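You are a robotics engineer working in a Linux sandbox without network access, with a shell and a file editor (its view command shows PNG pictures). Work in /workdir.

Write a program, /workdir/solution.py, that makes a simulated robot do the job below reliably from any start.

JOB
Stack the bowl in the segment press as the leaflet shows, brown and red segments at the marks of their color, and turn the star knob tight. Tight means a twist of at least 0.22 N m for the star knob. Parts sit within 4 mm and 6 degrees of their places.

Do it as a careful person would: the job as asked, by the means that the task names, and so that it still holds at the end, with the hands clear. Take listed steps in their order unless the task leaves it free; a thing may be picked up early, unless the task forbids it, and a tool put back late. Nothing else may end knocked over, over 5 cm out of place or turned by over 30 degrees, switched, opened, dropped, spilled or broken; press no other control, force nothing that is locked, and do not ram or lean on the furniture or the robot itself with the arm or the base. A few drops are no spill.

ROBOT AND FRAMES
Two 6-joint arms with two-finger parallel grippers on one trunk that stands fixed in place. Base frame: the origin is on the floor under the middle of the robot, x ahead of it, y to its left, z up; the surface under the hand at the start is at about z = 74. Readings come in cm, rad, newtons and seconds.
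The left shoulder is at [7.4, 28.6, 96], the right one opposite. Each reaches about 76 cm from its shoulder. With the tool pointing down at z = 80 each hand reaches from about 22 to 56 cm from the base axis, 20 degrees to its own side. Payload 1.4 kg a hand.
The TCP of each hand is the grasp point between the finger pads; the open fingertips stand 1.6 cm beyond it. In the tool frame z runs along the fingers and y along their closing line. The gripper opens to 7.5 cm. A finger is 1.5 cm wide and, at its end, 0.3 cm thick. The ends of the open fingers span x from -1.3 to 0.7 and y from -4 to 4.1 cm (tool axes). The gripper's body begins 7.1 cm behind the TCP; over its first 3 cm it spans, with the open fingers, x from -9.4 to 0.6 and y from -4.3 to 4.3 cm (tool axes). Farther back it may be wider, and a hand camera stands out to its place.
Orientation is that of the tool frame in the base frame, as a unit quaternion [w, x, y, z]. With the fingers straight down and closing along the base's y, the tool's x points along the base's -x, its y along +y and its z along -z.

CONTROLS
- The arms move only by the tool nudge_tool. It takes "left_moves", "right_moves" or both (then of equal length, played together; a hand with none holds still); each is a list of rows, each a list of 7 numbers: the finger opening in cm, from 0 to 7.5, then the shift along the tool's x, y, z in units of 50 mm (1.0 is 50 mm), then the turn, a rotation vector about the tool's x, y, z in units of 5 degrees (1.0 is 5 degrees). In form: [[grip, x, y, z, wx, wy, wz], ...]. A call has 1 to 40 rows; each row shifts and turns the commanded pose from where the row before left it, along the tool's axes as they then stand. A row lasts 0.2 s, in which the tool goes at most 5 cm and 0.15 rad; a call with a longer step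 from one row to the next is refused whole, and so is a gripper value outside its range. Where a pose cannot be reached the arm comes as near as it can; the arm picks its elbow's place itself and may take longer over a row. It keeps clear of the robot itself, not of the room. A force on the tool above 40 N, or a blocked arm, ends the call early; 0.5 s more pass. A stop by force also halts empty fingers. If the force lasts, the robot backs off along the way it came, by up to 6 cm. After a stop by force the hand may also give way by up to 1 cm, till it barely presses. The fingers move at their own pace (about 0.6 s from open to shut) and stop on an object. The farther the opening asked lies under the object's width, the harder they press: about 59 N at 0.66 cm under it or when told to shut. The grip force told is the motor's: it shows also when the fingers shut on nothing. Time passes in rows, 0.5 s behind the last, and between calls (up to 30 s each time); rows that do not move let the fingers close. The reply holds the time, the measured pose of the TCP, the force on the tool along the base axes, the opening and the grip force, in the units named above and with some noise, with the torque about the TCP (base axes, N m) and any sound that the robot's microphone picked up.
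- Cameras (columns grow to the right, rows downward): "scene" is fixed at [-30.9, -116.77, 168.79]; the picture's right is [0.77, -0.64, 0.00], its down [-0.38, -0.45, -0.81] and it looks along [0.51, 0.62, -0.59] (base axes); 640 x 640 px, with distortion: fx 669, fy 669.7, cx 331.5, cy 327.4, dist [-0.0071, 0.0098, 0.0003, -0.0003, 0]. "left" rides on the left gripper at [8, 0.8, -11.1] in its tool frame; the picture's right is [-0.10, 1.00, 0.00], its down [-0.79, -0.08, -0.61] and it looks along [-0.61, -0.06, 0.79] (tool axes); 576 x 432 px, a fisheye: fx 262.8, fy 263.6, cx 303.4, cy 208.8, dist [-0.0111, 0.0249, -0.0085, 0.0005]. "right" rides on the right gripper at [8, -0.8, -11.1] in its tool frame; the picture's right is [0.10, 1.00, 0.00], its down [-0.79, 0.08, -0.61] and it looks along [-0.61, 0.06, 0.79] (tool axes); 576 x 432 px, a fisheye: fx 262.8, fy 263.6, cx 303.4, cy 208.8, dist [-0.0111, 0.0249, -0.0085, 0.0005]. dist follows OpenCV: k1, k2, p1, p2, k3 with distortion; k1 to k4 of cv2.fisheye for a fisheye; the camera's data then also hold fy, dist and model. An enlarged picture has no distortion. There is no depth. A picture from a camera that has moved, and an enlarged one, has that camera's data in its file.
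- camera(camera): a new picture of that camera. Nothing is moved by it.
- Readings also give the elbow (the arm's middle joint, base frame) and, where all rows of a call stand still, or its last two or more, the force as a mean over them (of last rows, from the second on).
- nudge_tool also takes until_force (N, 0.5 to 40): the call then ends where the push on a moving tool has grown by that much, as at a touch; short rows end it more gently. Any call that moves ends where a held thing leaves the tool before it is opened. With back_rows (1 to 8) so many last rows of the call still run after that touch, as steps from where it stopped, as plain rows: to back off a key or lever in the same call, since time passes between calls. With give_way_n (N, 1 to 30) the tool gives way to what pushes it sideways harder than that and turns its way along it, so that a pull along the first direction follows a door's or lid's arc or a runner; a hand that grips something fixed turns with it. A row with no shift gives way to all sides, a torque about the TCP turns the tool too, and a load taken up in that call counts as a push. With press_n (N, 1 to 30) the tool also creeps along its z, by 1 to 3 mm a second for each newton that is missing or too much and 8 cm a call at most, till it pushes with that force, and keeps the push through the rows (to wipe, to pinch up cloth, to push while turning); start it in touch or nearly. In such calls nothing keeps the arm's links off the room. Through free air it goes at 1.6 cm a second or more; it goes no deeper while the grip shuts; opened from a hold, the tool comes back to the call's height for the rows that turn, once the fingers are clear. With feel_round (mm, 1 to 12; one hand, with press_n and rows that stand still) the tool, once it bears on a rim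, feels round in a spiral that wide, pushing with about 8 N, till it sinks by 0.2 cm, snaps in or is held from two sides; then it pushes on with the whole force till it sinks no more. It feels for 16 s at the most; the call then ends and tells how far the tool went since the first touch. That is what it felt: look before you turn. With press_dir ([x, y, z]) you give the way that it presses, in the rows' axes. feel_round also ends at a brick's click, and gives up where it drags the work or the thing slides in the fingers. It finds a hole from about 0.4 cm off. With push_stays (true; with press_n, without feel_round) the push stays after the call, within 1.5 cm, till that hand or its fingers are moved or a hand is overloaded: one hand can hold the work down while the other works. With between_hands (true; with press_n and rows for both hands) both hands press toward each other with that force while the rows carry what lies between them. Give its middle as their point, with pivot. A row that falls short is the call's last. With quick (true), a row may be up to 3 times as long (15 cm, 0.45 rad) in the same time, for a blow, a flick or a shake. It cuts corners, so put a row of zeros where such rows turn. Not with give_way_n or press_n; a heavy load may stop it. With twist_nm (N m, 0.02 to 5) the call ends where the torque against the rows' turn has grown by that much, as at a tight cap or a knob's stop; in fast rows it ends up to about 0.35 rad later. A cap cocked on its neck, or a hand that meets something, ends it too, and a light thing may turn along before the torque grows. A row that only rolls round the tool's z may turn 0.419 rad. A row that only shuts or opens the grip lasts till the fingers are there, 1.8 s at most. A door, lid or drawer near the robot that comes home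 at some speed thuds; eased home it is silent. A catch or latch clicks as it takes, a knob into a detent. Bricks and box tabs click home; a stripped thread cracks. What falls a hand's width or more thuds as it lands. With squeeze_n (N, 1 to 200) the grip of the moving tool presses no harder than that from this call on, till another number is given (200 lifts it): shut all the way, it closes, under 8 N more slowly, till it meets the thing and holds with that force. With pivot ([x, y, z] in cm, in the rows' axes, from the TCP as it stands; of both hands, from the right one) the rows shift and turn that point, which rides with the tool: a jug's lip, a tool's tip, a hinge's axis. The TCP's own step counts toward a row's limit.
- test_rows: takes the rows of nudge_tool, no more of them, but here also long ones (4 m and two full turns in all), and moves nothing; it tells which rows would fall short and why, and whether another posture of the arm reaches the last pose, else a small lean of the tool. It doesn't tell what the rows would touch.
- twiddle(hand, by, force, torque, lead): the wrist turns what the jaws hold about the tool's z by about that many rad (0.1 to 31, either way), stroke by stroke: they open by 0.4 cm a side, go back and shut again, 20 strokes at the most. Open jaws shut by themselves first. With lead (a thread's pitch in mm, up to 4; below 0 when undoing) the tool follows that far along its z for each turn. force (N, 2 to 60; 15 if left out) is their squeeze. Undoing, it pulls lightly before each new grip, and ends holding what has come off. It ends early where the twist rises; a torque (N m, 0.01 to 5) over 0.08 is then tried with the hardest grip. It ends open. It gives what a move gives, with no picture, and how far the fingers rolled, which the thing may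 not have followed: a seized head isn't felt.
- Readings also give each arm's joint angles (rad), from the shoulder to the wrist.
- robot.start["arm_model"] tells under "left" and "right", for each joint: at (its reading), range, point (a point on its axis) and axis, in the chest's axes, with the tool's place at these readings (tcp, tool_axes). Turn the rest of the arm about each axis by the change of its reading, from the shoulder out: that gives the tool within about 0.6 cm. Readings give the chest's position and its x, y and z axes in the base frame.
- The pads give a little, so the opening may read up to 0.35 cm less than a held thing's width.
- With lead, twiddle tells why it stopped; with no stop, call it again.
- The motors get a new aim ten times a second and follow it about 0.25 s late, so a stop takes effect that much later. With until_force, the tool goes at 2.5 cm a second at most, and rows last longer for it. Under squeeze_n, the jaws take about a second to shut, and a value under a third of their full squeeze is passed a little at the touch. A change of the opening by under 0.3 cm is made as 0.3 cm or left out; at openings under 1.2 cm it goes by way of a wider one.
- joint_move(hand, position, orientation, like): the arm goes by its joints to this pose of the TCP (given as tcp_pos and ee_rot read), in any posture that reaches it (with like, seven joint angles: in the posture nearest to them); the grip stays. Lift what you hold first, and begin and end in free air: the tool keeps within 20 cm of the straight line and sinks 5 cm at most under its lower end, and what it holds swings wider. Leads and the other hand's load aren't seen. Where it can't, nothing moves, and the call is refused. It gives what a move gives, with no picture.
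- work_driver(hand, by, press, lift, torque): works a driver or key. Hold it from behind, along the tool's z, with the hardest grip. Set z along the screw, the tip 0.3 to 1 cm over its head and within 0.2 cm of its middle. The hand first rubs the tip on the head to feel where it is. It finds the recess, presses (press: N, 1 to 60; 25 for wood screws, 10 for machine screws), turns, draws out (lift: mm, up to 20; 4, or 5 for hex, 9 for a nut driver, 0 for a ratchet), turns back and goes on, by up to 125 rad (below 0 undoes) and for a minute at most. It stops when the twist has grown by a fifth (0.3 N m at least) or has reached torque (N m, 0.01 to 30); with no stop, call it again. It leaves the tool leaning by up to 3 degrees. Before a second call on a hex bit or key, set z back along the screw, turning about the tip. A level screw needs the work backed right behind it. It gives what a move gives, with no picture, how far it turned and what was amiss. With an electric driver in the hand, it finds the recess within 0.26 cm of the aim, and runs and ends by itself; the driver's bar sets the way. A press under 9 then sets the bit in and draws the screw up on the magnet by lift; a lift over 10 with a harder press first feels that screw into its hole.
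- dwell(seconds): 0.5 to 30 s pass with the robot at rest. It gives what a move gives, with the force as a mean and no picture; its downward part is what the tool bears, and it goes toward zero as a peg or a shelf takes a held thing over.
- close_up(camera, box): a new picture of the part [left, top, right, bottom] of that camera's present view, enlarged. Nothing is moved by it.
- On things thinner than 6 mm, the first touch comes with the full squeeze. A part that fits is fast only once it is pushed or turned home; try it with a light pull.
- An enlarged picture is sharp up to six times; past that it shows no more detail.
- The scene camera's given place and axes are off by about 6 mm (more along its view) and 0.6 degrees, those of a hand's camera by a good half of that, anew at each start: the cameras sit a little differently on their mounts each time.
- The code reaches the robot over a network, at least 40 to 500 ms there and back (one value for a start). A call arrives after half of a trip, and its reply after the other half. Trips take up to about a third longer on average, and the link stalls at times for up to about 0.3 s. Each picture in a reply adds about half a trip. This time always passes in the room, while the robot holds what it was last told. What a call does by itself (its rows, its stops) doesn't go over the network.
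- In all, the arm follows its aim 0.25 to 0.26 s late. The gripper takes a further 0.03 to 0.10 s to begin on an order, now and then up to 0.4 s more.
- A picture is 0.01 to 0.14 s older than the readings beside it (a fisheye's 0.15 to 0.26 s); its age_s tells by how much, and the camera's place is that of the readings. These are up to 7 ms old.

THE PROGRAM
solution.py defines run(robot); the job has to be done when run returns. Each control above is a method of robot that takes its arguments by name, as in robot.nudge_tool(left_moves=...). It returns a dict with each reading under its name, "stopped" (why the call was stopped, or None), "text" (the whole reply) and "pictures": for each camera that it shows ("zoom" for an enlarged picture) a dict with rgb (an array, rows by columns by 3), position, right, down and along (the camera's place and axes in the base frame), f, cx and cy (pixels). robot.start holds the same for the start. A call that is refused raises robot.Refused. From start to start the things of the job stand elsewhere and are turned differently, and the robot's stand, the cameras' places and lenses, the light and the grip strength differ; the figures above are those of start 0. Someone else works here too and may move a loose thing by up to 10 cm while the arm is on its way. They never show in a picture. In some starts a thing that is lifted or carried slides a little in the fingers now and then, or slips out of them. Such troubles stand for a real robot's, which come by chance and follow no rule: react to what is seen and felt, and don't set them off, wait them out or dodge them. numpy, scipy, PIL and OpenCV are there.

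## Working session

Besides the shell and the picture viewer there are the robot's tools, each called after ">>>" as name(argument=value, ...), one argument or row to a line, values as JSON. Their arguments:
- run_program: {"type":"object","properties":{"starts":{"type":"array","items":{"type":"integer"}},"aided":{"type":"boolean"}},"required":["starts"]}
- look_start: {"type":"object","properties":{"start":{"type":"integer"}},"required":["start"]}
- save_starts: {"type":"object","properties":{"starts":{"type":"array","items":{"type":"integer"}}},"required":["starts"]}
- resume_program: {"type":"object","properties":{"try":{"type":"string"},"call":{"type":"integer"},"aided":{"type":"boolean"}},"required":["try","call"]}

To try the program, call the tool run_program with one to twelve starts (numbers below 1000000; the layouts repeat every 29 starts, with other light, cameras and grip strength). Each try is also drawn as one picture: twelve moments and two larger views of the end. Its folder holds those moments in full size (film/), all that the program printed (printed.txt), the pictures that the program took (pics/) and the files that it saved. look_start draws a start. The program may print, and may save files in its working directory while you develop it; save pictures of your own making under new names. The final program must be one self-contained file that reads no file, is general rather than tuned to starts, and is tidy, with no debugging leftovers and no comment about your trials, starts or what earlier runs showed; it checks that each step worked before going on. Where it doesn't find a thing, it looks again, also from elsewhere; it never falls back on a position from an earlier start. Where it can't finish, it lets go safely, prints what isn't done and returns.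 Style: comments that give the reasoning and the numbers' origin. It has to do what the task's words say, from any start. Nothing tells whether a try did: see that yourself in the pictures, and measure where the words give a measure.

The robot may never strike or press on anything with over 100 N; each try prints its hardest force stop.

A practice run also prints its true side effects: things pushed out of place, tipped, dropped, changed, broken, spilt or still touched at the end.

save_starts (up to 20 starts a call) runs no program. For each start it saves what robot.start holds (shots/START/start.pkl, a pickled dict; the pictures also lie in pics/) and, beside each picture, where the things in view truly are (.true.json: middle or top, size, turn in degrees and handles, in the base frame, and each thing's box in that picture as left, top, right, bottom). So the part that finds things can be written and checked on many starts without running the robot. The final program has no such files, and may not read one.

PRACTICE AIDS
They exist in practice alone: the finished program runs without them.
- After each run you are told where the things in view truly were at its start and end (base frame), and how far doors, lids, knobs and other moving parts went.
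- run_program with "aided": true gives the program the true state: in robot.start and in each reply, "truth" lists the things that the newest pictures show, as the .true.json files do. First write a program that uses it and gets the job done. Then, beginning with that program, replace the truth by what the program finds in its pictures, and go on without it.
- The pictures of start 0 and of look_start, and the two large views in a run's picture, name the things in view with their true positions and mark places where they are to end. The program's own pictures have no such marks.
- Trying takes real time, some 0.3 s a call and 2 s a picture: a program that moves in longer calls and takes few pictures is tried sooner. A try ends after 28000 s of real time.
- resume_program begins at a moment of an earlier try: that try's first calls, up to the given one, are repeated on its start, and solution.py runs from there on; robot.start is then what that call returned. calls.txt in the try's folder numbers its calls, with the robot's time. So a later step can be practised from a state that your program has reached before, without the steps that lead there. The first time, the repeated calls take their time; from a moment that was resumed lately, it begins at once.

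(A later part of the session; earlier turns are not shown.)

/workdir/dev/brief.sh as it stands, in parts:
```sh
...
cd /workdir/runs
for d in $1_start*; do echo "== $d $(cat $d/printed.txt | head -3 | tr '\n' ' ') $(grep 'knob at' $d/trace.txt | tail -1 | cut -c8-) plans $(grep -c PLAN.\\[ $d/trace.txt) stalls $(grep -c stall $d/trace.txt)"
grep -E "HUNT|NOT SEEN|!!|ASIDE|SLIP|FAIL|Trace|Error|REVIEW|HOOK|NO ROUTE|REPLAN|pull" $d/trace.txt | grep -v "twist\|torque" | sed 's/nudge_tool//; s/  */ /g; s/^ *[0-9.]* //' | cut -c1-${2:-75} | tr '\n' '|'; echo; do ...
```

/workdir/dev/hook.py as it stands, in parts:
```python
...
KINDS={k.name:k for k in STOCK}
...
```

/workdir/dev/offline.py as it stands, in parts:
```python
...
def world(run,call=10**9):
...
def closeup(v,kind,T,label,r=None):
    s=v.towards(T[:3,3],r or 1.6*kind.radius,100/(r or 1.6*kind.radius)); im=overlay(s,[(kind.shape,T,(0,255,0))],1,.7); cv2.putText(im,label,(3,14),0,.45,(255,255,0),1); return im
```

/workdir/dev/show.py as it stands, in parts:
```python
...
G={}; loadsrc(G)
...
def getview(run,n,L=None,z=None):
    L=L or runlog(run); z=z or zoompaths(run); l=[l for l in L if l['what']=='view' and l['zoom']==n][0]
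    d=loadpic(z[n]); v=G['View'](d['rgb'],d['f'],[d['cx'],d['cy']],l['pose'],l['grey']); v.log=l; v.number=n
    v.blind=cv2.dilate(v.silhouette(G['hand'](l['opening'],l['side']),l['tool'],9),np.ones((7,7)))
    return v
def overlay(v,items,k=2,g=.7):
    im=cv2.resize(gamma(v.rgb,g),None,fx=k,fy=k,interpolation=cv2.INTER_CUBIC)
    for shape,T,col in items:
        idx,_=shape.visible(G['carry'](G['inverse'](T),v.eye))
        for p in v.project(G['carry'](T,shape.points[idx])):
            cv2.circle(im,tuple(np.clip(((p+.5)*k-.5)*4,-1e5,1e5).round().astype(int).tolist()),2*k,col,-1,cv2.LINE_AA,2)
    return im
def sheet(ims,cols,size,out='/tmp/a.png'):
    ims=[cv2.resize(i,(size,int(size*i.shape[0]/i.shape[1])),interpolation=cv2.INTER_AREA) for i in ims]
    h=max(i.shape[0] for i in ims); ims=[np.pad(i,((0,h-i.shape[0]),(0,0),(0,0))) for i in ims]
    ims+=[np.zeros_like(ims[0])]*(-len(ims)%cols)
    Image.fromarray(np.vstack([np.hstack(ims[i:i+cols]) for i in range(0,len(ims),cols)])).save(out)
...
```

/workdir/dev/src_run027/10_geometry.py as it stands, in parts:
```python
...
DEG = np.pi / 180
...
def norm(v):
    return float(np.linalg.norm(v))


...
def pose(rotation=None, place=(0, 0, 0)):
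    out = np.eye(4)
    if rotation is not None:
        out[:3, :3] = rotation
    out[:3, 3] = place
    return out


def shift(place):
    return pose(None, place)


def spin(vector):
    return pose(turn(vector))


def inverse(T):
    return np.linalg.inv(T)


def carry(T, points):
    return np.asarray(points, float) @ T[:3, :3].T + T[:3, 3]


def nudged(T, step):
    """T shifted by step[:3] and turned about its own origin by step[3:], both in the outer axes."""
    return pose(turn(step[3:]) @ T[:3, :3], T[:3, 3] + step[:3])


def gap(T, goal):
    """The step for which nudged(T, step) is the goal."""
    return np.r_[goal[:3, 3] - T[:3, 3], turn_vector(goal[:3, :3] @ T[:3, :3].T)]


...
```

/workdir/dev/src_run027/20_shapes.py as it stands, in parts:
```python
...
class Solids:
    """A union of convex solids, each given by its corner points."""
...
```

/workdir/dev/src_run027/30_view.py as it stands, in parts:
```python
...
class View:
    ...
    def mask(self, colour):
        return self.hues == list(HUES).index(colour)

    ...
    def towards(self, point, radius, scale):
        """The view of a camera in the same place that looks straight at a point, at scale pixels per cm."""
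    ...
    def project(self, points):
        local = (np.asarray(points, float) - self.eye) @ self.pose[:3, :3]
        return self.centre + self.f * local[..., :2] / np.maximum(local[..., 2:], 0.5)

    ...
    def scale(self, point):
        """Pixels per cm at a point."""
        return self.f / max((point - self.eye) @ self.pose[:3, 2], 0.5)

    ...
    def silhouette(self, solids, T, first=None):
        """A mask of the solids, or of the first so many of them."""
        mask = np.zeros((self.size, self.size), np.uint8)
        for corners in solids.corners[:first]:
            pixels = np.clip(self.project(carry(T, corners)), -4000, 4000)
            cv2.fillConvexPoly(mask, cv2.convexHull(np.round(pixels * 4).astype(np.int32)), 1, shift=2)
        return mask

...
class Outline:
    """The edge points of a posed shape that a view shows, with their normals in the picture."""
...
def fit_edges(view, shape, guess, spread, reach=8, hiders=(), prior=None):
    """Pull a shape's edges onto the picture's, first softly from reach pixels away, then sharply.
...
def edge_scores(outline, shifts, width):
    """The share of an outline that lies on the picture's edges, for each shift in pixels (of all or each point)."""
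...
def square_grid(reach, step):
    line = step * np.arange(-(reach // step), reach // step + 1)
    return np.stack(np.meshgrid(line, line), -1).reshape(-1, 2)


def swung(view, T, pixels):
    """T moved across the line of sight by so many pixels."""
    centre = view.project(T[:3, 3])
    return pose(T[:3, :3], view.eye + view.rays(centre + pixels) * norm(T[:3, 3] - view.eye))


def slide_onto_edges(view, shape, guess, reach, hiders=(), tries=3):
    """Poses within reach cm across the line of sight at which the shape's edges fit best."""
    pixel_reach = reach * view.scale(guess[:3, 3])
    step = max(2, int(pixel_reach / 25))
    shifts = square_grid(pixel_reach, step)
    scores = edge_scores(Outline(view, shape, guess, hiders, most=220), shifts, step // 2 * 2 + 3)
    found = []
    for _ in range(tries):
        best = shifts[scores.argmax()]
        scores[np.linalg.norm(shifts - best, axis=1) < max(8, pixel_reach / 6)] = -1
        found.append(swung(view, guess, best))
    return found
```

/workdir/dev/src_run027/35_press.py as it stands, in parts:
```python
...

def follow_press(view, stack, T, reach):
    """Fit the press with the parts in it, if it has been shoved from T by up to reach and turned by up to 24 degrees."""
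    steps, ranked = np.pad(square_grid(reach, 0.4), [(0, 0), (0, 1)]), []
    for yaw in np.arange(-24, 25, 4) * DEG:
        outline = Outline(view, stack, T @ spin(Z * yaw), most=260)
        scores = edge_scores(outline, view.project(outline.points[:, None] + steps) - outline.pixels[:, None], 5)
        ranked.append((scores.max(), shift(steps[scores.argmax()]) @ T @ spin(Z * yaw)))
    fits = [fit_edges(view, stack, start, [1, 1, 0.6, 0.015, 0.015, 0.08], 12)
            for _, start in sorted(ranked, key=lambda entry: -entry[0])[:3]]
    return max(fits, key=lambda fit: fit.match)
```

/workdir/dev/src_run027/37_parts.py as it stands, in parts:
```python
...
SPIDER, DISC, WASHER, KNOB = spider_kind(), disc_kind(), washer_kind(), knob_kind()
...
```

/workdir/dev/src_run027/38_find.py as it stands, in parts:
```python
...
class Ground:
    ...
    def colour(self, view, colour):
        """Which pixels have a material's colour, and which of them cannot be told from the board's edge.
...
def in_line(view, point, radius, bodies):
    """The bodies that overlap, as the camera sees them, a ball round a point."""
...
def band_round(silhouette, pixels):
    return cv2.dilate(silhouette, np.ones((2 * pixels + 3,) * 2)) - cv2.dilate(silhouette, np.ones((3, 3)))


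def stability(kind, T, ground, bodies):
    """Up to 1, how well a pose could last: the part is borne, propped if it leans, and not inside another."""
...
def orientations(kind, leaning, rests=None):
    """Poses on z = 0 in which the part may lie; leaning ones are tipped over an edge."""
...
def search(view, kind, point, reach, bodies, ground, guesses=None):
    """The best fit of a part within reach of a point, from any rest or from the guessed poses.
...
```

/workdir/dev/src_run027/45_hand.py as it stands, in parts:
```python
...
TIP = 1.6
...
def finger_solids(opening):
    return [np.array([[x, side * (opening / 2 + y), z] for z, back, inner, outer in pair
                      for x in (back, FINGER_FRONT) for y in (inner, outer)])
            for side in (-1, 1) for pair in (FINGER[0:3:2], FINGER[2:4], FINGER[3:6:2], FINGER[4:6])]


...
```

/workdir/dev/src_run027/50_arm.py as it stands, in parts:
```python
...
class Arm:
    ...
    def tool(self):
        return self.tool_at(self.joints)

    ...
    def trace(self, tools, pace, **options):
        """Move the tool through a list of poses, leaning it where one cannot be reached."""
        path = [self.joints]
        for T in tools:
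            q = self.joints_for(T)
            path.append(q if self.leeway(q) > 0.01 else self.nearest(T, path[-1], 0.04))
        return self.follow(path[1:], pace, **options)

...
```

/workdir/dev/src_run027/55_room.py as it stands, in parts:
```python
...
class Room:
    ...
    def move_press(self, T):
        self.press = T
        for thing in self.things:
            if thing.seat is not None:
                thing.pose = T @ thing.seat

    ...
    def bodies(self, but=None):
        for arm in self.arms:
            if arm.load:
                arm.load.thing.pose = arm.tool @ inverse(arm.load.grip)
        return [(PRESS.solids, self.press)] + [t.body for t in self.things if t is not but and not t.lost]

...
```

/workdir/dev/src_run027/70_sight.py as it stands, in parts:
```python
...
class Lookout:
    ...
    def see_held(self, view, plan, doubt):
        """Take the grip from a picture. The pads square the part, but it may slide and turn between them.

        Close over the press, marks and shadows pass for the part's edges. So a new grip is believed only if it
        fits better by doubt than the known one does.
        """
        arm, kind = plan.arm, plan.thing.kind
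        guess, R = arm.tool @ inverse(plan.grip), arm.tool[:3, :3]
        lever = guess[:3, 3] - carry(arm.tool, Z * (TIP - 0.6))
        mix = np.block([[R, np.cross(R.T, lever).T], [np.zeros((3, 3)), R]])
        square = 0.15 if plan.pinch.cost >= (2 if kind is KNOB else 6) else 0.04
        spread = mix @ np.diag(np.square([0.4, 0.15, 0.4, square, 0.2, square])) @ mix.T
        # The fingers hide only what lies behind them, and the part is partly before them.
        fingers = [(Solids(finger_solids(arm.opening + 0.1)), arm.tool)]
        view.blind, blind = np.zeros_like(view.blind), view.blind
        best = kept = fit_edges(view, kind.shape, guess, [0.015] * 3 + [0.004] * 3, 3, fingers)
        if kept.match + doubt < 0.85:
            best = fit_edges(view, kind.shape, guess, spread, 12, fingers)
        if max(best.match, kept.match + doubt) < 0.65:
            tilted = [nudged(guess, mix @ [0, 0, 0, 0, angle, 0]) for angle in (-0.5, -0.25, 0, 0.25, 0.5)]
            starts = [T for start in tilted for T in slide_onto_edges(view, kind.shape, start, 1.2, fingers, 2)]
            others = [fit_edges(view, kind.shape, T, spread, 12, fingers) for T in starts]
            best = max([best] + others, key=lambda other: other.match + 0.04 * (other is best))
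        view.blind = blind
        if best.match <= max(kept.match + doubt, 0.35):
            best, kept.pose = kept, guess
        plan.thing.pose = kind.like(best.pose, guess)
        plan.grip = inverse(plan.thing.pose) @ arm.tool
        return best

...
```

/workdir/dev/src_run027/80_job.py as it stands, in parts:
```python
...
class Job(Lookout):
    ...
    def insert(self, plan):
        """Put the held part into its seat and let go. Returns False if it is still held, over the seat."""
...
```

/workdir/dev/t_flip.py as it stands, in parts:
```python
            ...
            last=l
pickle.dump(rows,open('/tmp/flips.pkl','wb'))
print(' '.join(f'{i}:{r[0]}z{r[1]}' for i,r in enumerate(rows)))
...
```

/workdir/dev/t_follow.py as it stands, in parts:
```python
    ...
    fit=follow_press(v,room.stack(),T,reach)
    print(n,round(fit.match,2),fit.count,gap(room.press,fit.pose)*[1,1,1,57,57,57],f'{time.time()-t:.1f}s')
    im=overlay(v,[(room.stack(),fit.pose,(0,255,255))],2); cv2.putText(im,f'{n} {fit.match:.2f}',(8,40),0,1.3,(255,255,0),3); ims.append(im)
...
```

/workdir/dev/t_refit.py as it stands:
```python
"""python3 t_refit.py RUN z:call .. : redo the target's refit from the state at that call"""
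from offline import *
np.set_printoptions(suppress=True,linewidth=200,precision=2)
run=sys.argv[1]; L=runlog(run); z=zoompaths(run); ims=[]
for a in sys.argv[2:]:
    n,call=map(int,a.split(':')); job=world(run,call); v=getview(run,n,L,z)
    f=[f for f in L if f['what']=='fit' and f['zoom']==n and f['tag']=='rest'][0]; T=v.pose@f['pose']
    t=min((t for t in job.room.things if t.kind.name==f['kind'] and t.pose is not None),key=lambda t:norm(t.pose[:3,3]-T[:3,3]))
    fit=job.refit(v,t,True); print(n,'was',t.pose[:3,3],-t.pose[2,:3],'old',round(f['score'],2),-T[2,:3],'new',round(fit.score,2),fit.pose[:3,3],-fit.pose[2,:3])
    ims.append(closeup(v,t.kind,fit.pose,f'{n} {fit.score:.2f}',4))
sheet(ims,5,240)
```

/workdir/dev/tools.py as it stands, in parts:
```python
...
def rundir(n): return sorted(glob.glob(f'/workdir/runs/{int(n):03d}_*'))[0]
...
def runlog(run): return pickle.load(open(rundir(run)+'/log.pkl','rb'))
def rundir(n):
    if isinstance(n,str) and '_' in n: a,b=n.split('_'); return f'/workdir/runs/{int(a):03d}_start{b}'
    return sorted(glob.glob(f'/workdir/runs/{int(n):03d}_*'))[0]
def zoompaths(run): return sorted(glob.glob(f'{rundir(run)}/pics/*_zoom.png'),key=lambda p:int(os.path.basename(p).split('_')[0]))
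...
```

View /tmp/a.png

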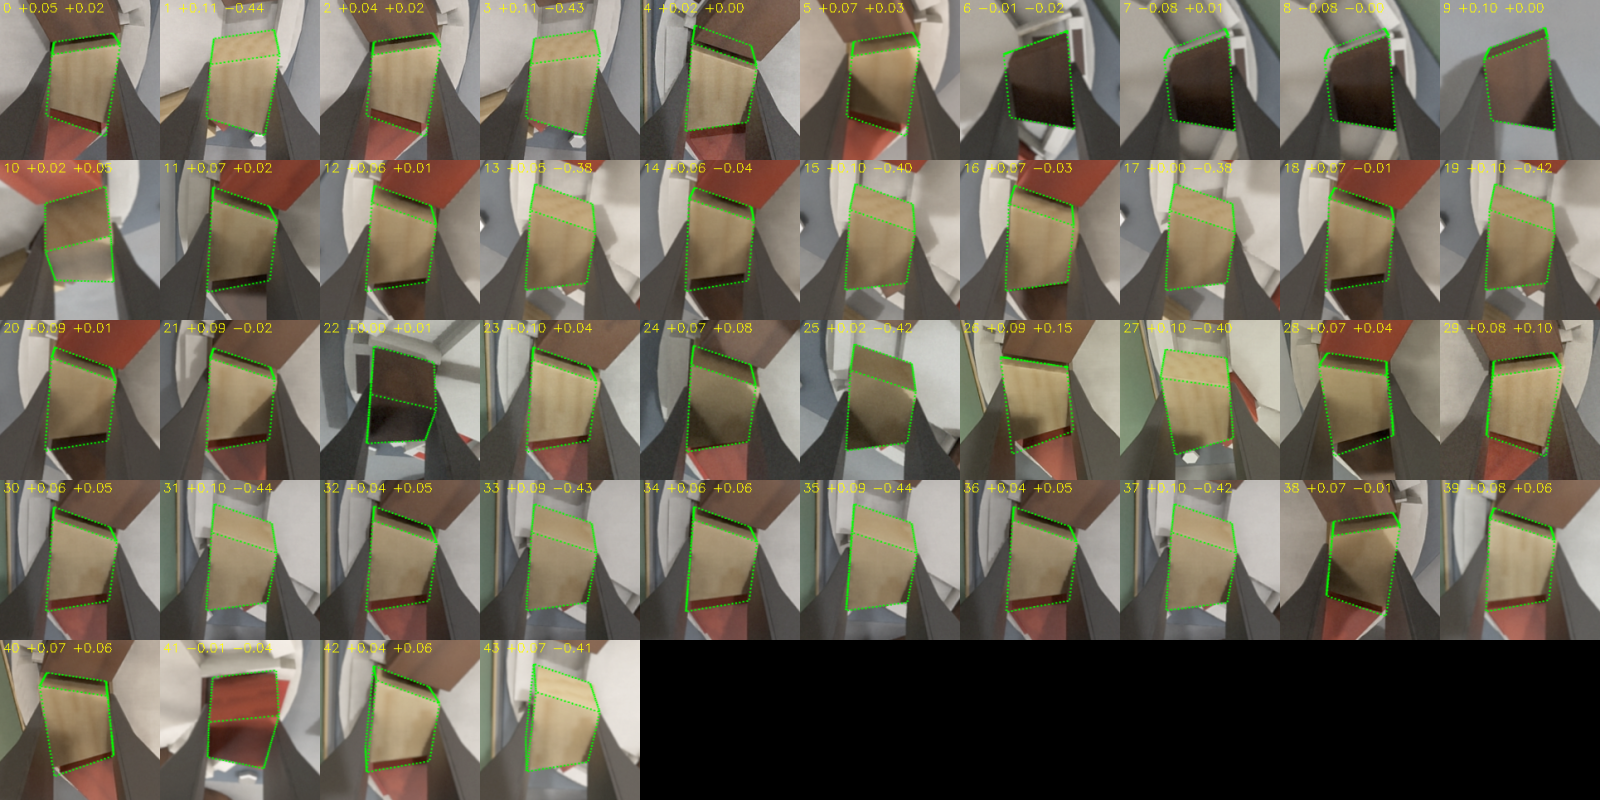

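```bash
cd /workdir/dev; python3 - <<'E'
import re
def sub(f,a,b):
    s=open('src/'+f).read(); assert s.count(a)==1,(f,a,s.count(a)); open('src/'+f,'w').write(s.replace(a,b))
sub('30_view.py','''        found.append(swung(view, guess, best))
    return found''','''        found.append(swung(view, guess, best))
    return found


def sweep(view, shape, poses, steps, hiders=(), tries=3):
    """Each pose shifted by the step that lays its edges best on the picture's; the best few of these."""
    ranked = []
    for T in poses:
        outline = Outline(view, shape, T, hiders, 260)
        scores = edge_scores(outline, view.project(outline.points[:, None] + steps) - outline.pixels[:, None], 5)
        ranked.append((scores.max(), shift(steps[scores.argmax()]) @ T))
    return [T for _, T in sorted(ranked, key=lambda entry: -entry[0])[:tries]]''')
s=open('src/35_press.py').read(); i=s.index('def follow_press')
s=s[:i]+'''def follow_press(view, stack, T, reach):
    """Fit the press with the parts in it, if it has been shoved from T by up to reach and turned by 24 degrees."""
    turned = [T @ spin(Z * yaw * DEG) for yaw in range(-24, 25, 4)]
    starts = sweep(view, stack, turned, square_grid(reach, 0.4) @ [X, Y])
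    fits = [fit_edges(view, stack, start, [1, 1, 0.6, 0.015, 0.015, 0.08], 12) for start in starts]
    return max(fits, key=lambda fit: fit.match)
'''
open('src/35_press.py','w').write(s)
sub('70_sight.py','''        guess, R = arm.tool @ inverse(plan.grip), arm.tool[:3, :3]
        lever = guess[:3, 3] - carry(arm.tool, Z * (TIP - 0.6))
        mix = np.block([[R, np.cross(R.T, lever).T], [np.zeros((3, 3)), R]])
''','''        guess, pads, R = arm.tool @ inverse(plan.grip), arm.tool @ shift(Z * (TIP - 0.6)), arm.tool[:3, :3]
        mix = np.block([[R, np.cross(R.T, (guess - pads)[:3, 3]).T], [np.zeros((3, 3)), R]])
''')
sub('70_sight.py','''        fingers = [(Solids(finger_solids(arm.opening + 0.1)), arm.tool)]
        view.blind, blind = np.zeros_like(view.blind), view.blind
        best = kept = fit_edges(view, kind.shape, guess, [0.015] * 3 + [0.004] * 3, 3, fingers)
        if kept.match + doubt < 0.85:
            best = fit_edges(view, kind.shape, guess, spread, 12, fingers)
        if max(best.match, kept.match + doubt) < 0.65:
            tilted = [nudged(guess, mix @ [0, 0, 0, 0, angle, 0]) for angle in (-0.5, -0.25, 0, 0.25, 0.5)]
            starts = [T for start in tilted for T in slide_onto_edges(view, kind.shape, start, 1.2, fingers, 2)]
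            others = [fit_edges(view, kind.shape, T, spread, 12, fingers) for T in starts]
''','''        hiders = [(Solids(finger_solids(arm.opening + 0.1)), arm.tool),
                  *in_line(view, guess[:3, 3], kind.radius, self.room.bodies(plan.thing))]
        view.blind, blind = np.zeros_like(view.blind), view.blind
        best = kept = fit_edges(view, kind.shape, guess, [0.015] * 3 + [0.004] * 3, 3, hiders)
        if kept.match + doubt < 0.85:
            best = fit_edges(view, kind.shape, guess, spread, 12, hiders)
        if max(best.match, kept.match + doubt) < 0.65:
            turned = [pads @ spin(Y * angle * DEG) @ inverse(pads) @ guess for angle in range(-45, 46, 3)]
            steps = square_grid(min(0.6 * kind.radius, 3), 0.15) @ R.T[::2]
            others = [fit_edges(view, kind.shape, T, spread, 12, hiders)
                      for T in sweep(view, kind.shape, turned, steps, hiders, 5)]
''')
E
cat > t_held2.py <<'E'
"""t_held2.py [flips] RUN:z[:doubt] ..: see_held anew from the grip that the view before had"""
from offline import *
import re,time,types
np.set_printoptions(suppress=True,linewidth=200,precision=0)
cases=[a for a in sys.argv[1:] if ':' in a]
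if 'flips' in sys.argv: cases+=[f'{r[0]}:{r[1]}' for r in pickle.load(open('/tmp/flips.pkl','rb'))]
ims=[]; cache={}; out=[]
for c in cases:
    run,n,*doubt=c.split(':'); n=int(n)
    if run not in cache: cache={run:(runlog(run),zoompaths(run))}
    L,z=cache[run]
    call=[int(m.group(2)) for m in re.finditer(r'z(\d+) PLAN \[call (\d+)\]',open(rundir(run)+'/trace.txt').read()) if int(m.group(1))<n][-1]
    fs=[f for f in L if f['what']=='fit' and f['tag']=='held']; f=[f for f in fs if f['zoom']==n][0]; prev=[g for g in fs if g['zoom']<n and g['kind']==f['kind']]
    prev=f if doubt and (not prev or doubt[0]=='-1') else prev[-1]
    job=world(run,call); v=getview(run,n,L,z); job.room.move_press(v.log['press']); kind=KINDS[f['kind']]; tool=v.log['tool']; guess=v.pose@prev['pose']
    thing=min((t for t in job.room.things if t.kind is kind and t.seat is None and not t.lost),key=lambda t:norm((t.pose-guess)[:3,3]))
    plan=types.SimpleNamespace(arm=types.SimpleNamespace(tool=tool,opening=v.log['opening']),thing=thing,grip=inverse(guess)@tool,pinch=kind.pinches[0])
    t=time.time(); fit=job.see_held(v,plan,float(doubt[0]) if doubt else .2); e=gap(guess,thing.pose)
    out.append(f'{len(ims)}:{fit.match:.2f} {norm(e[:3])*10:.0f}mm {norm(e[3:])/DEG:.0f}d'+(f' {time.time()-t:.1f}s' if time.time()-t>1 else ''))
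    r=1.5*kind.radius; s=v.towards(thing.pose[:3,3],r,96/r); im=overlay(s,[(kind.shape,thing.pose,(0,255,0))],1,.7); cv2.putText(im,out[-1],(3,14),0,.5,(255,255,0),1); ims.append(im)
print(' | '.join(out)); sheet(ims,10,160)
E
python3 t_held2.py flips 27_103:202:-1 27_103:209:-1 27_103:211:.2 27_103:218:.2 27_94:236 25_76:311
```

```text
Traceback (most recent call last):
  File "/workdir/dev/t_held2.py", line 14, in <module>
    prev=f if doubt and (not prev or doubt[0]=='-1') else prev[-1]
                                                          ~~~~^^^^
IndexError: list index out of range
```

```bash
cd /workdir/dev; sed -i "s/prev=f if doubt and (not prev or doubt\[0\]=='-1') else prev\[-1\]/prev=f if not prev or doubt==['-1'] else prev[-1]/" t_held2.py; python3 t_held2.py flips 27_103:202:-1 27_103:209:-1 27_103:211:.2 27_103:218:.2 27_94:236:-1 25_76:311; grep -A12 "z233 REVIEW" ../runs/027_start94/trace.txt | sed 's/ cpu.*//; s/  */ /g' | cut -c1-130
```

```text
0:0.73 39mm 18d | 1:0.79 20mm 1d | 2:0.70 20mm 1d | 3:0.71 20mm 1d | 4:0.44 3mm 3d | 5:0.56 0mm 0d | 6:0.95 4mm 11d | 7:0.78 4mm 15d | 8:0.84 0mm 0d | 9:0.77 5mm 14d | 10:0.90 0mm 0d | 11:0.86 0mm 0d | 12:0.77 0mm 0d | 13:0.81 0mm 0d | 14:0.75 0mm 0d | 15:0.60 0mm 0d | 16:0.82 6mm 2d | 17:0.72 0mm 0d | 18:0.88 2mm 3d | 19:0.80 3mm 11d | 20:0.64 0mm 0d | 21:0.80 6mm 16d | 22:0.83 3mm 2d | 23:0.80 5mm 9d | 24:0.90 4mm 2d | 25:0.80 5mm 16d | 26:0.77 0mm 0d | 27:0.89 3mm 9d | 28:0.87 5mm 4d | 29:0.71 0mm 0d | 30:0.72 0mm 0d | 31:0.91 6mm 8d | 32:0.84 0mm 0d | 33:0.86 6mm 32d | 34:0.86 0mm 0d | 35:0.68 0mm 0d | 36:0.85 1mm 11d | 37:0.80 4mm 18d | 38:0.83 1mm 2d | 39:0.82 4mm 15d | 40:0.66 0mm 0d | 41:0.84 4mm 17d | 42:0.87 1mm 3d | 43:0.80 4mm 16d | 44:0.90 0mm 0d | 45:0.66 0mm 0d | 46:0.89 1mm 2d | 47:0.81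 4mm 2d | 48:0.84 1mm 3d | 49:0.72 3mm 14d
 989.9 z233 REVIEW spider
 998.6 z234 refit TARGET spider [63.5 63. 79.1] 0.85 [-3.2 4.7 6.3 0.8 -0.2 0.9]
 998.6 z234 level left 6.14 6.0
 998.6 z234 PLAN [call 605] spider [63.1 63.5 79.7] t1 lean 60 pinch 9 left -> [47.4 52.7] t15 effort 2 lean 45 cost 48
1007.4 z235 refit TARGET spider [63.1 63.5 79.7] 0.88 [-1. 1.3 1.5 0.4 0.9 0.1]
1019.3 z236 held 0.45 214 [-0.7 11.3 -2.1 -2.6 2.6 -2.7] open 0.54
1023.1 z237 held 0.53 254 [-1.8 -3. 2.6 -4.3 1.7 -1.2] open 0.54
1030.3 z238 refit TARGET spider [47.2 52.5 79. ] 0.82 [-3.4 3.8 5.1 1. 0.5 6.4]
1030.3 z238 level left 4.39 4.31
1030.3 z238 PLAN [call 623] spider [46.9 52.9 79.5] t1 lean 11 pinch 1 left -> seat 60 effort 0 lean 10 cost 11
1039.8 z239 refit TARGET spider [46.9 52.9 79.5] 0.82 [-0.5 3.6 -0.9 0.2 -0.4 -0.2]
1039.8 z239 level left 3.12 3.05
1052.0 z240 held 0.71 321 [ 0.1 0. -0.6 0.4 0.1 -0.1] open 0.54
```

View /tmp/a.png

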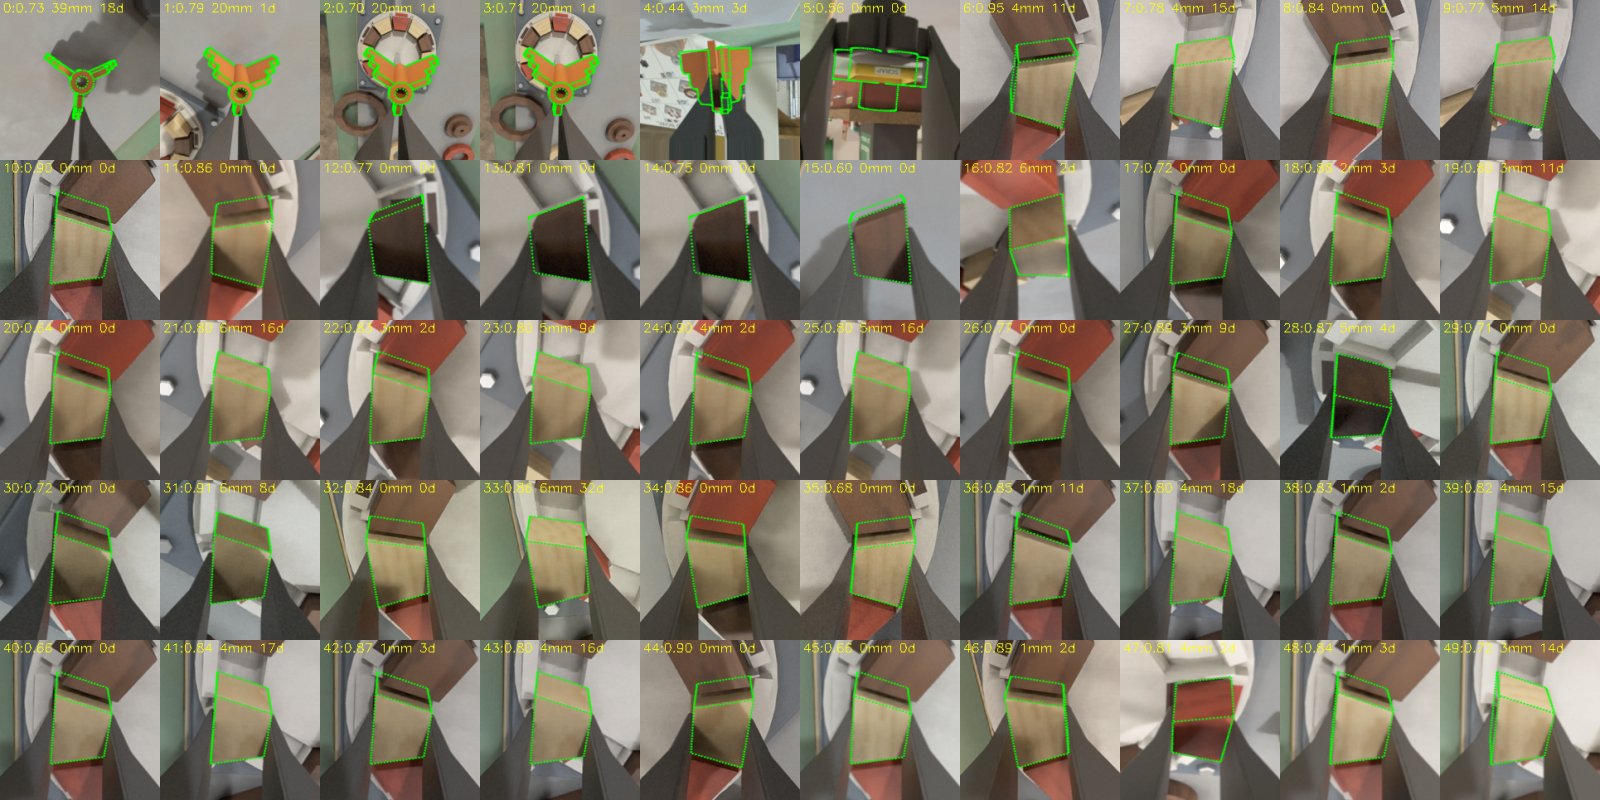

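```bash
cd /workdir/dev; grep -E "z3(0[7-9]|1[0-4]) " ../runs/025_start76/trace.txt | sed 's/ cpu.*//; s/  */ /g' | cut -c1-130; python3 show.py 25_76 4 400 310 311 312 313
```

```text
1314.8 z307 down [ 0.5 -0.5 -0.1 -0.5 -0.3 -0. ]
1318.6 z308 seat [ 0.6 -0.7 0.7 0.2 0.1 0. ] [0.7 1.4 3.2]
1322.5 z309 LEFT washer [ 0.3 0.7 -0.5 -0.4 0.1 -0. ] 0.8 144
1322.5 z309 PLAN [call 836] star knob [ 35. -62.5 77.6] t0 lean 40 pinch 1 right -> [37.8 -3.8] t80 effort 2 lean 40 cost 57
1322.5 z309 narrow right [ 42.5 -19.8 94.9] [ 34.4 -62.6 82.3]
1341.0 z310 refit TARGET star knob [ 35. -62.5 77.6] 0.54 [-2.3 5.7 7.3 -0.6 -0.4 -0.2]
1353.5 z311 held 0.56 251 [-12.9 0.8 -6.7 -0. 6. 1.8] open 4.62
1364.2 z312 held 0.54 276 [13.1 -0.7 4.6 -0.4 -5.4 -1.9] open 4.62
1370.8 z313 refit TARGET star knob [38.3 -3.9 77.6] 0.73 [ 2. -2.9 -0.3 119.9 131.7 -0.8]
1370.8 z313 PLAN [call 853] star knob [38.5 -4.2 77.6] t89 lean 16 pinch 1 left -> [37.9 -3.8] t57 effort 2 lean 18 cost 30
1396.1 z314 refit TARGET star knob [38.5 -4.2 77.6] 0.72 [-0.5 -0.1 1.6 -0.5 -1.2 -0.1]
```

View /tmp/a.png

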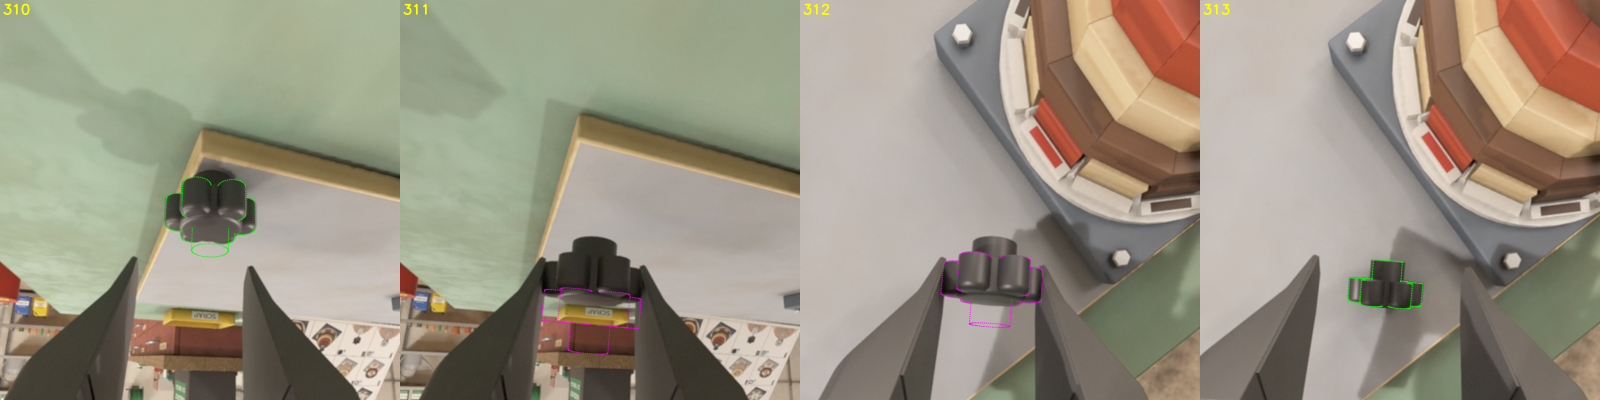

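```bash
cd /workdir/dev; python3 t_refit.py 25_76 310:836; cat t_free.py; python3 t_free.py 25_76 rest 310; sed -n '60,94p' src/38_find.py
```

```text
310 was [ 35.01 -62.48  77.63] [ 0. -0.  1.] old 0.54 [ 0.   -0.02  1.  ] new 0.65 [ 34.6  -61.98  77.26] [ 0.63  0.38 -0.68]
"""python3 t_free.py RUN tag z.. : exhaustive free-orientation fit"""
from offline import *
np.set_printoptions(suppress=True,linewidth=200,precision=2)
run,tag=sys.argv[1:3]; L=runlog(run); z=zoompaths(run); ims=[]; rng=np.random.default_rng(0)
for n in map(int,sys.argv[3:]):
    v=getview(run,n,L,z); f=[f for f in L if f['what']=='fit' and f['zoom']==n and f['tag']==tag][0]; T0=v.pose@f['pose']; k=KINDS[f['kind']]
    s=v.towards(T0[:3,3],5,18); fits=[]
    for i in range(150):
        R=turn(Z*rng.uniform(0,6.3))@turn(X*rng.uniform(0,1.1))@turn(Z*rng.uniform(0,1.05)); T=pose(R,T0[:3,3])
        T=slide_onto_edges(s,k.shape,T,1.0,(),1)[0]
        fits.append(fit_edges(s,k.shape,T,[1,1,.4,.3,.3,.3],9))
    fits=sorted(fits,key=lambda f:-f.match)[:5]; fits=sorted((fit_edges(v,k.shape,f.pose,[1,1,.4,.3,.3,.3],8) for f in fits),key=lambda f:-f.match)
    print(n,'old',round(f['match'],2),'axis',T0[:3,2],'down',-T0[2,:3])
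    for g in fits[:2]: print('   ',round(g.match,2),g.pose[:3,3],'axis',g.pose[:3,2],'down',-g.pose[2,:3],'phase',round(np.degrees(np.arctan2(-g.pose[2,1],-g.pose[2,0]))%60))
    ims.append(closeup(v,k,fits[0].pose,f'{n} {fits[0].match:.2f}',4))
sheet(ims,5,240)
310 old 0.62 axis [ 0.01 -0.01 -1.  ] down [ 0.   -0.02  1.  ]
    0.69 [ 34.75 -61.94  77.23] axis [-0.01  0.02  1.  ] down [ 0.01  0.02 -1.  ] phase 16
    0.69 [ 34.76 -61.94  77.23] axis [-0.01  0.02  1.  ] down [-0.01 -0.02 -1.  ] phase 16
        back = unit((view.eye - point) * [1, 1, 0])
        behind = self.outside(point) > max(0.7 * radius, self.outside(point + back) + 0.2)
        return [(self.solids, shift(-0.3 * back) @ self.pose)] * bool(behind)

    def grey(self, views):
        """The board's colour in these views; most of it is bare."""
        points = carry(self.pose, [[x, y, 0] for x in range(-18, 19) for y in range(-42, 43)])
        pixels = [(view, view.project(points)) for view in views]
        colours = np.vstack([view.rgb[tuple(p[view.shows(p)].astype(int).T[::-1])] for view, p in pixels]) + 4.0
        hues = chroma(colours, [1, 1, 1])
        return np.median(colours[np.abs(hues - np.median(hues, 0)).max(1) < 0.06], 0)

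    def holds(self, points):
        """Whether parts may lie there: on the board or on a strip of the table round it."""
        return self.field.distance(carry(inverse(self.pose), points)) < 0

    def region(self, view, test):
        """The pixels whose point at the board's height passes a test."""
        points = view.on_level(np.stack(np.mgrid[2:view.size:4, 2:view.size:4][::-1], -1), BOARD)
        passed = test(points.reshape(-1, 3)).reshape(points.shape[:2]).astype(np.uint8)
        return cv2.resize(passed, (view.size, view.size), interpolation=cv2.INTER_NEAREST) > 0

    def colour(self, view, colour):
        """Which pixels have a material's colour, and which of them cannot be told from the board's edge.

        Steel and black are greys. They stand out against the table, and against the board by their brightness.
        """
        if colour not in view.maps:
            if colour in HUES:
                mask = view.mask(colour)
            else:
                value, board = view.smooth.mean(-1), self.region(view, lambda points: self.outside(points) < 0)
                grey, reach = view.mask("grey"), int(5 * view.scale(view.on_level(np.full(2, view.size / 2), BOARD)))
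                bare = (grey & board).astype(np.float32) + 1e-3
                for _ in range(2):
```

```bash
cd /workdir/dev; cat > t_knob2.py <<'E'
"""t_knob2.py RUN:z ..: per rest, the best score of the knob"""
from offline import *
import re
np.set_printoptions(suppress=True,linewidth=200,precision=2)
ims=[]
for c in sys.argv[1:]:
    run,n=c.split(':'); n=int(n); L=runlog(run); z=zoompaths(run)
    call=[int(m.group(2)) for m in re.finditer(r'z(\d+) PLAN \[call (\d+)\]',open(rundir(run)+'/trace.txt').read()) if int(m.group(1))<n][-1]
    job=world(run,call); v=getview(run,n,L,z); room=job.room; t=[t for t in room.things if t.kind is KNOB][0]
    f=[f for f in L if f['what']=='fit' and f['zoom']==n and f['kind']=='star knob'][0]; p=(v.pose@f['pose'])[:3,3]; rests=KNOB.rests; out=[]
    for i in range(5):
        KNOB.rests=rests[i:i+1]; poses=orientations(KNOB,False); KNOB.rests=rests
        old=G['orientations']; G['orientations']=lambda k,l,r=None:poses
        fit=search(v,KNOB,t.pose[:3,3],2.5,room.bodies(t),room.ground); G['orientations']=old
        out.append(f'{i}: {fit.score:.2f} m{fit.match:.2f} z{fit.pose[2,3]:.1f} dz{-fit.pose[2,2]:.2f}'); ims.append(closeup(v,KNOB,fit.pose,out[-1][:14],4))
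    print(c,' | '.join(out))
sheet(ims,5,200)
E
python3 t_knob2.py 25_76:310; grep -H "refit TARGET star knob" ../runs/02[567]_start*/trace.txt | sed 's/.*runs.//; s/_start/_/; s/.trace.txt: *[0-9.]*//; s/refit TARGET star knob//; s/  */ /g' | awk '{printf "%s:%s %s | ", $1,$2,$0~/x/?"":""} END{print ""}' | head -c 0; grep -H "refit TARGET star knob" ../runs/02[567]_start*/trace.txt | sed -E 's/.*runs.0//; s/_start/_/; s/.trace.txt: *[0-9.]* z/:/; s/ +refit TARGET star knob \[[^]]*\] ([0-9.]+).*/=\1/' | tr '\n' ' '
```

```text
25_76:310 0: 0.52 m0.67 z77.2 dz-1.00 | 1: 0.56 m0.44 z77.1 dz0.06 | 2: 0.65 m0.56 z77.3 dz-0.68 | 3: 0.62 m0.58 z77.8 dz0.94 | 4: 0.58 m0.48 z77.0 dz-0.46
25_61:336=0.77 25_61:339=0.83 25_61:340=0.77 25_63:263=0.83 25_64:304=0.83 25_66:492=0.68 25_68:258=0.84 25_72:245=0.8 25_76:310=0.54 25_76:313=0.73 25_76:314=0.72 25_76:317=0.69 25_76:318=0.74 25_79:362=0.74 25_79:363=0.77 25_79:366=0.77 25_79:367=0.68 25_79:370=0.64 25_79:371=0.58 25_79:372=0.56 25_79:437=0.79 25_79:440=0.69 25_79:441=0.75 25_82:401=0.9 25_83:409=0.75 25_84:256=0.73 25_84:259=0.48 25_84:260=0.52 25_84:261=0.76 26_61:60=0.77 26_61:63=0.84 26_61:64=0.8 26_64:65=0.83 26_66:79=0.78 26_75:62=0.83 26_79:62=0.7 26_79:65=0.73 26_79:66=0.77 26_79:69=0.72 26_79:70=0.82 26_82:59=0.77 27_100:304=0.81 27_102:304=0.76 27_102:307=0.74 27_102:308=0.72 27_103:281=0.73 27_106:349=0.82 27_87:337=0.79 27_88:274=0.82 27_89:291=0.84 27_91:361=0.8 27_94:325=0.82 27_96:258=0.85 27_96:259=0.85 27_96:262=0.79 27_96:263=0.8 27_98:312=0.74 27_98:313=0.78 27_99:353=0.8 
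```

```bash
cd /workdir/dev; cat > t_knob3.py <<'E'
from offline import *
import re
out=[]
for f in sorted(glob.glob('/workdir/runs/02[567]_start*/trace.txt')):
    run=f.split('/')[-2].replace('_start','_').lstrip('0'); txt=open(f).read(); L=runlog(run); z=zoompaths(run)
    for n in [int(m.group(1)) for m in re.finditer(r'z(\d+) +refit TARGET star knob',txt)]:
        call=[int(m.group(2)) for m in re.finditer(r'z(\d+) PLAN \[call (\d+)\]',txt) if int(m.group(1))<n][-1]
        job=world(run,call); v=getview(run,n,L,z); room=job.room; t=[t for t in room.things if t.kind is KNOB][0]
        ff=[f for f in L if f['what']=='fit' and f['zoom']==n and f['kind']=='star knob'][0]; p=(v.pose@ff['pose'])[:3,3]; rests=KNOB.rests; cands=[]
        rate0=G['rate']
        def rate(view,kind,fit,others,ground):
            s=view.silhouette(kind.solids,fit.pose); mask,rim=ground.colour(view,kind.colour); judged=(view.blind==0)&~others&~rim; ins=(cv2.erode(s,np.ones((3,3)))>0)&judged
            band=(band_round(s,max(2,int(.4*view.scale(fit.pose[:3,3]))))>0)&judged; r=rate0(view,kind,fit,others,ground)
            if r: cands.append(dict(pose=fit.pose,match=fit.match,fill=mask[ins].mean(),spill=(mask&band).sum()/max(band.sum(),1),rate=r,stab=stability(kind,fit.pose,ground,room.bodies(t))))
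            return r
        G['rate']=rate
        for i in range(5):
            KNOB.rests=rests[i:i+1]; poses=orientations(KNOB,False); KNOB.rests=rests
            old=G['orientations']; G['orientations']=lambda k,l,r=None:poses[:0]+poses
            k=len(cands); search(v,KNOB,p,1.8,room.bodies(t),room.ground); G['orientations']=old
            for c in cands[k:]: c['rest']=i
        G['rate']=rate0; out.append((run,n,cands))
pickle.dump(out,open('/tmp/knobs.pkl','wb'))
E
time python3 t_knob3.py; cat > /tmp/t2.py <<'E'
import sys; sys.path.insert(0,'/workdir/dev')
from offline import *
D=pickle.load(open('/tmp/knobs.pkl','rb')); ims=[]
A=lambda c:c['rate']*c['stab']
B=lambda c:c['rate']*c['stab']/min(1,.1+c['fill'])*min(1,.45+.7*c['fill'])
for run,n,cs in D:
    a,b=max(cs,key=A),max(cs,key=B)
    if abs(a['pose'][2,2]-b['pose'][2,2])>.15:
        v=getview(run,n)
        for c in(a,b): ims.append(closeup(v,KNOB,c['pose'],f"{run}:{n} m{c['match']:.2f} f{c['fill']:.2f}",4))
print(len(D),len(ims)//2,'fills',np.percentile([max(cs,key=B)['fill'] for _,_,cs in D],[0,5,25,50]))
if ims: sheet(ims,6,220)
E
python3 /tmp/t2.py
```

```text
59 0 fills [0.587 0.893 0.963 0.986]
real	1m3.855s
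user	1m3.667s
sys	0m0.291s
```

```bash
cd /workdir/dev; cat >> /tmp/t2.py <<'E'
for run,n,cs in D:
    best=[max([c for c in cs if c['rest']==i],key=A,default=None) for i in range(5)]; best=sorted([b for b in best if b],key=A)[::-1]
    rival=[b for b in best if abs(b['pose'][2,2]-best[0]['pose'][2,2])>.15]
    if rival and A(best[0])-A(rival[0])<.1 or n==310: print(run,n,*[f"r{c['rest']} A{A(c):.2f} m{c['match']:.2f} f{c['fill']:.2f} s{c['spill']:.2f} st{c['stab']:.2f} z{c['pose'][2,3]:.1f} d{c['pose'][2,2]:.2f} |" for c in (best if n==310 else [best[0],rival[0]])])
E
python3 /tmp/t2.py
```

```text
59 0 fills [0.587 0.893 0.963 0.986]
25_76 310 r2 A0.67 m0.58 f0.99 s0.19 st1.00 z77.3 d0.68 | r3 A0.61 m0.57 f0.94 s0.43 st1.00 z77.8 d-0.93 | r1 A0.59 m0.47 f0.89 s0.15 st1.00 z77.5 d-0.25 | r4 A0.59 m0.50 f0.97 s0.30 st1.00 z76.8 d0.48 | r0 A0.53 m0.69 f0.99 s0.18 st0.72 z77.2 d1.00 |
25_79 362 r3 A0.78 m0.70 f1.00 s0.02 st1.00 z76.0 d-1.00 | r0 A0.70 m0.58 f0.99 s0.02 st1.00 z75.1 d1.00 |
25_79 363 r3 A0.81 m0.73 f1.00 s0.01 st1.00 z76.0 d-1.00 | r0 A0.76 m0.66 f0.99 s0.01 st1.00 z75.1 d1.00 |
25_83 409 r4 A0.77 m0.72 f0.99 s0.16 st1.00 z75.6 d1.00 | r3 A0.74 m0.67 f0.99 s0.15 st1.00 z76.8 d-0.99 |
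25_84 261 r0 A0.78 m0.73 f0.98 s0.13 st1.00 z77.0 d1.00 | r3 A0.70 m0.72 f0.98 s0.15 st0.91 z77.9 d-1.00 |
27_91 361 r0 A0.78 m0.73 f0.94 s0.13 st1.00 z77.0 d1.00 | r3 A0.70 m0.68 f0.94 s0.15 st0.94 z77.9 d-1.00 |
27_96 259 r2 A0.86 m0.83 f0.99 s0.06 st1.00 z75.6 d0.81 | r1 A0.86 m0.82 f0.99 s0.07 st1.00 z75.7 d0.65 |
```

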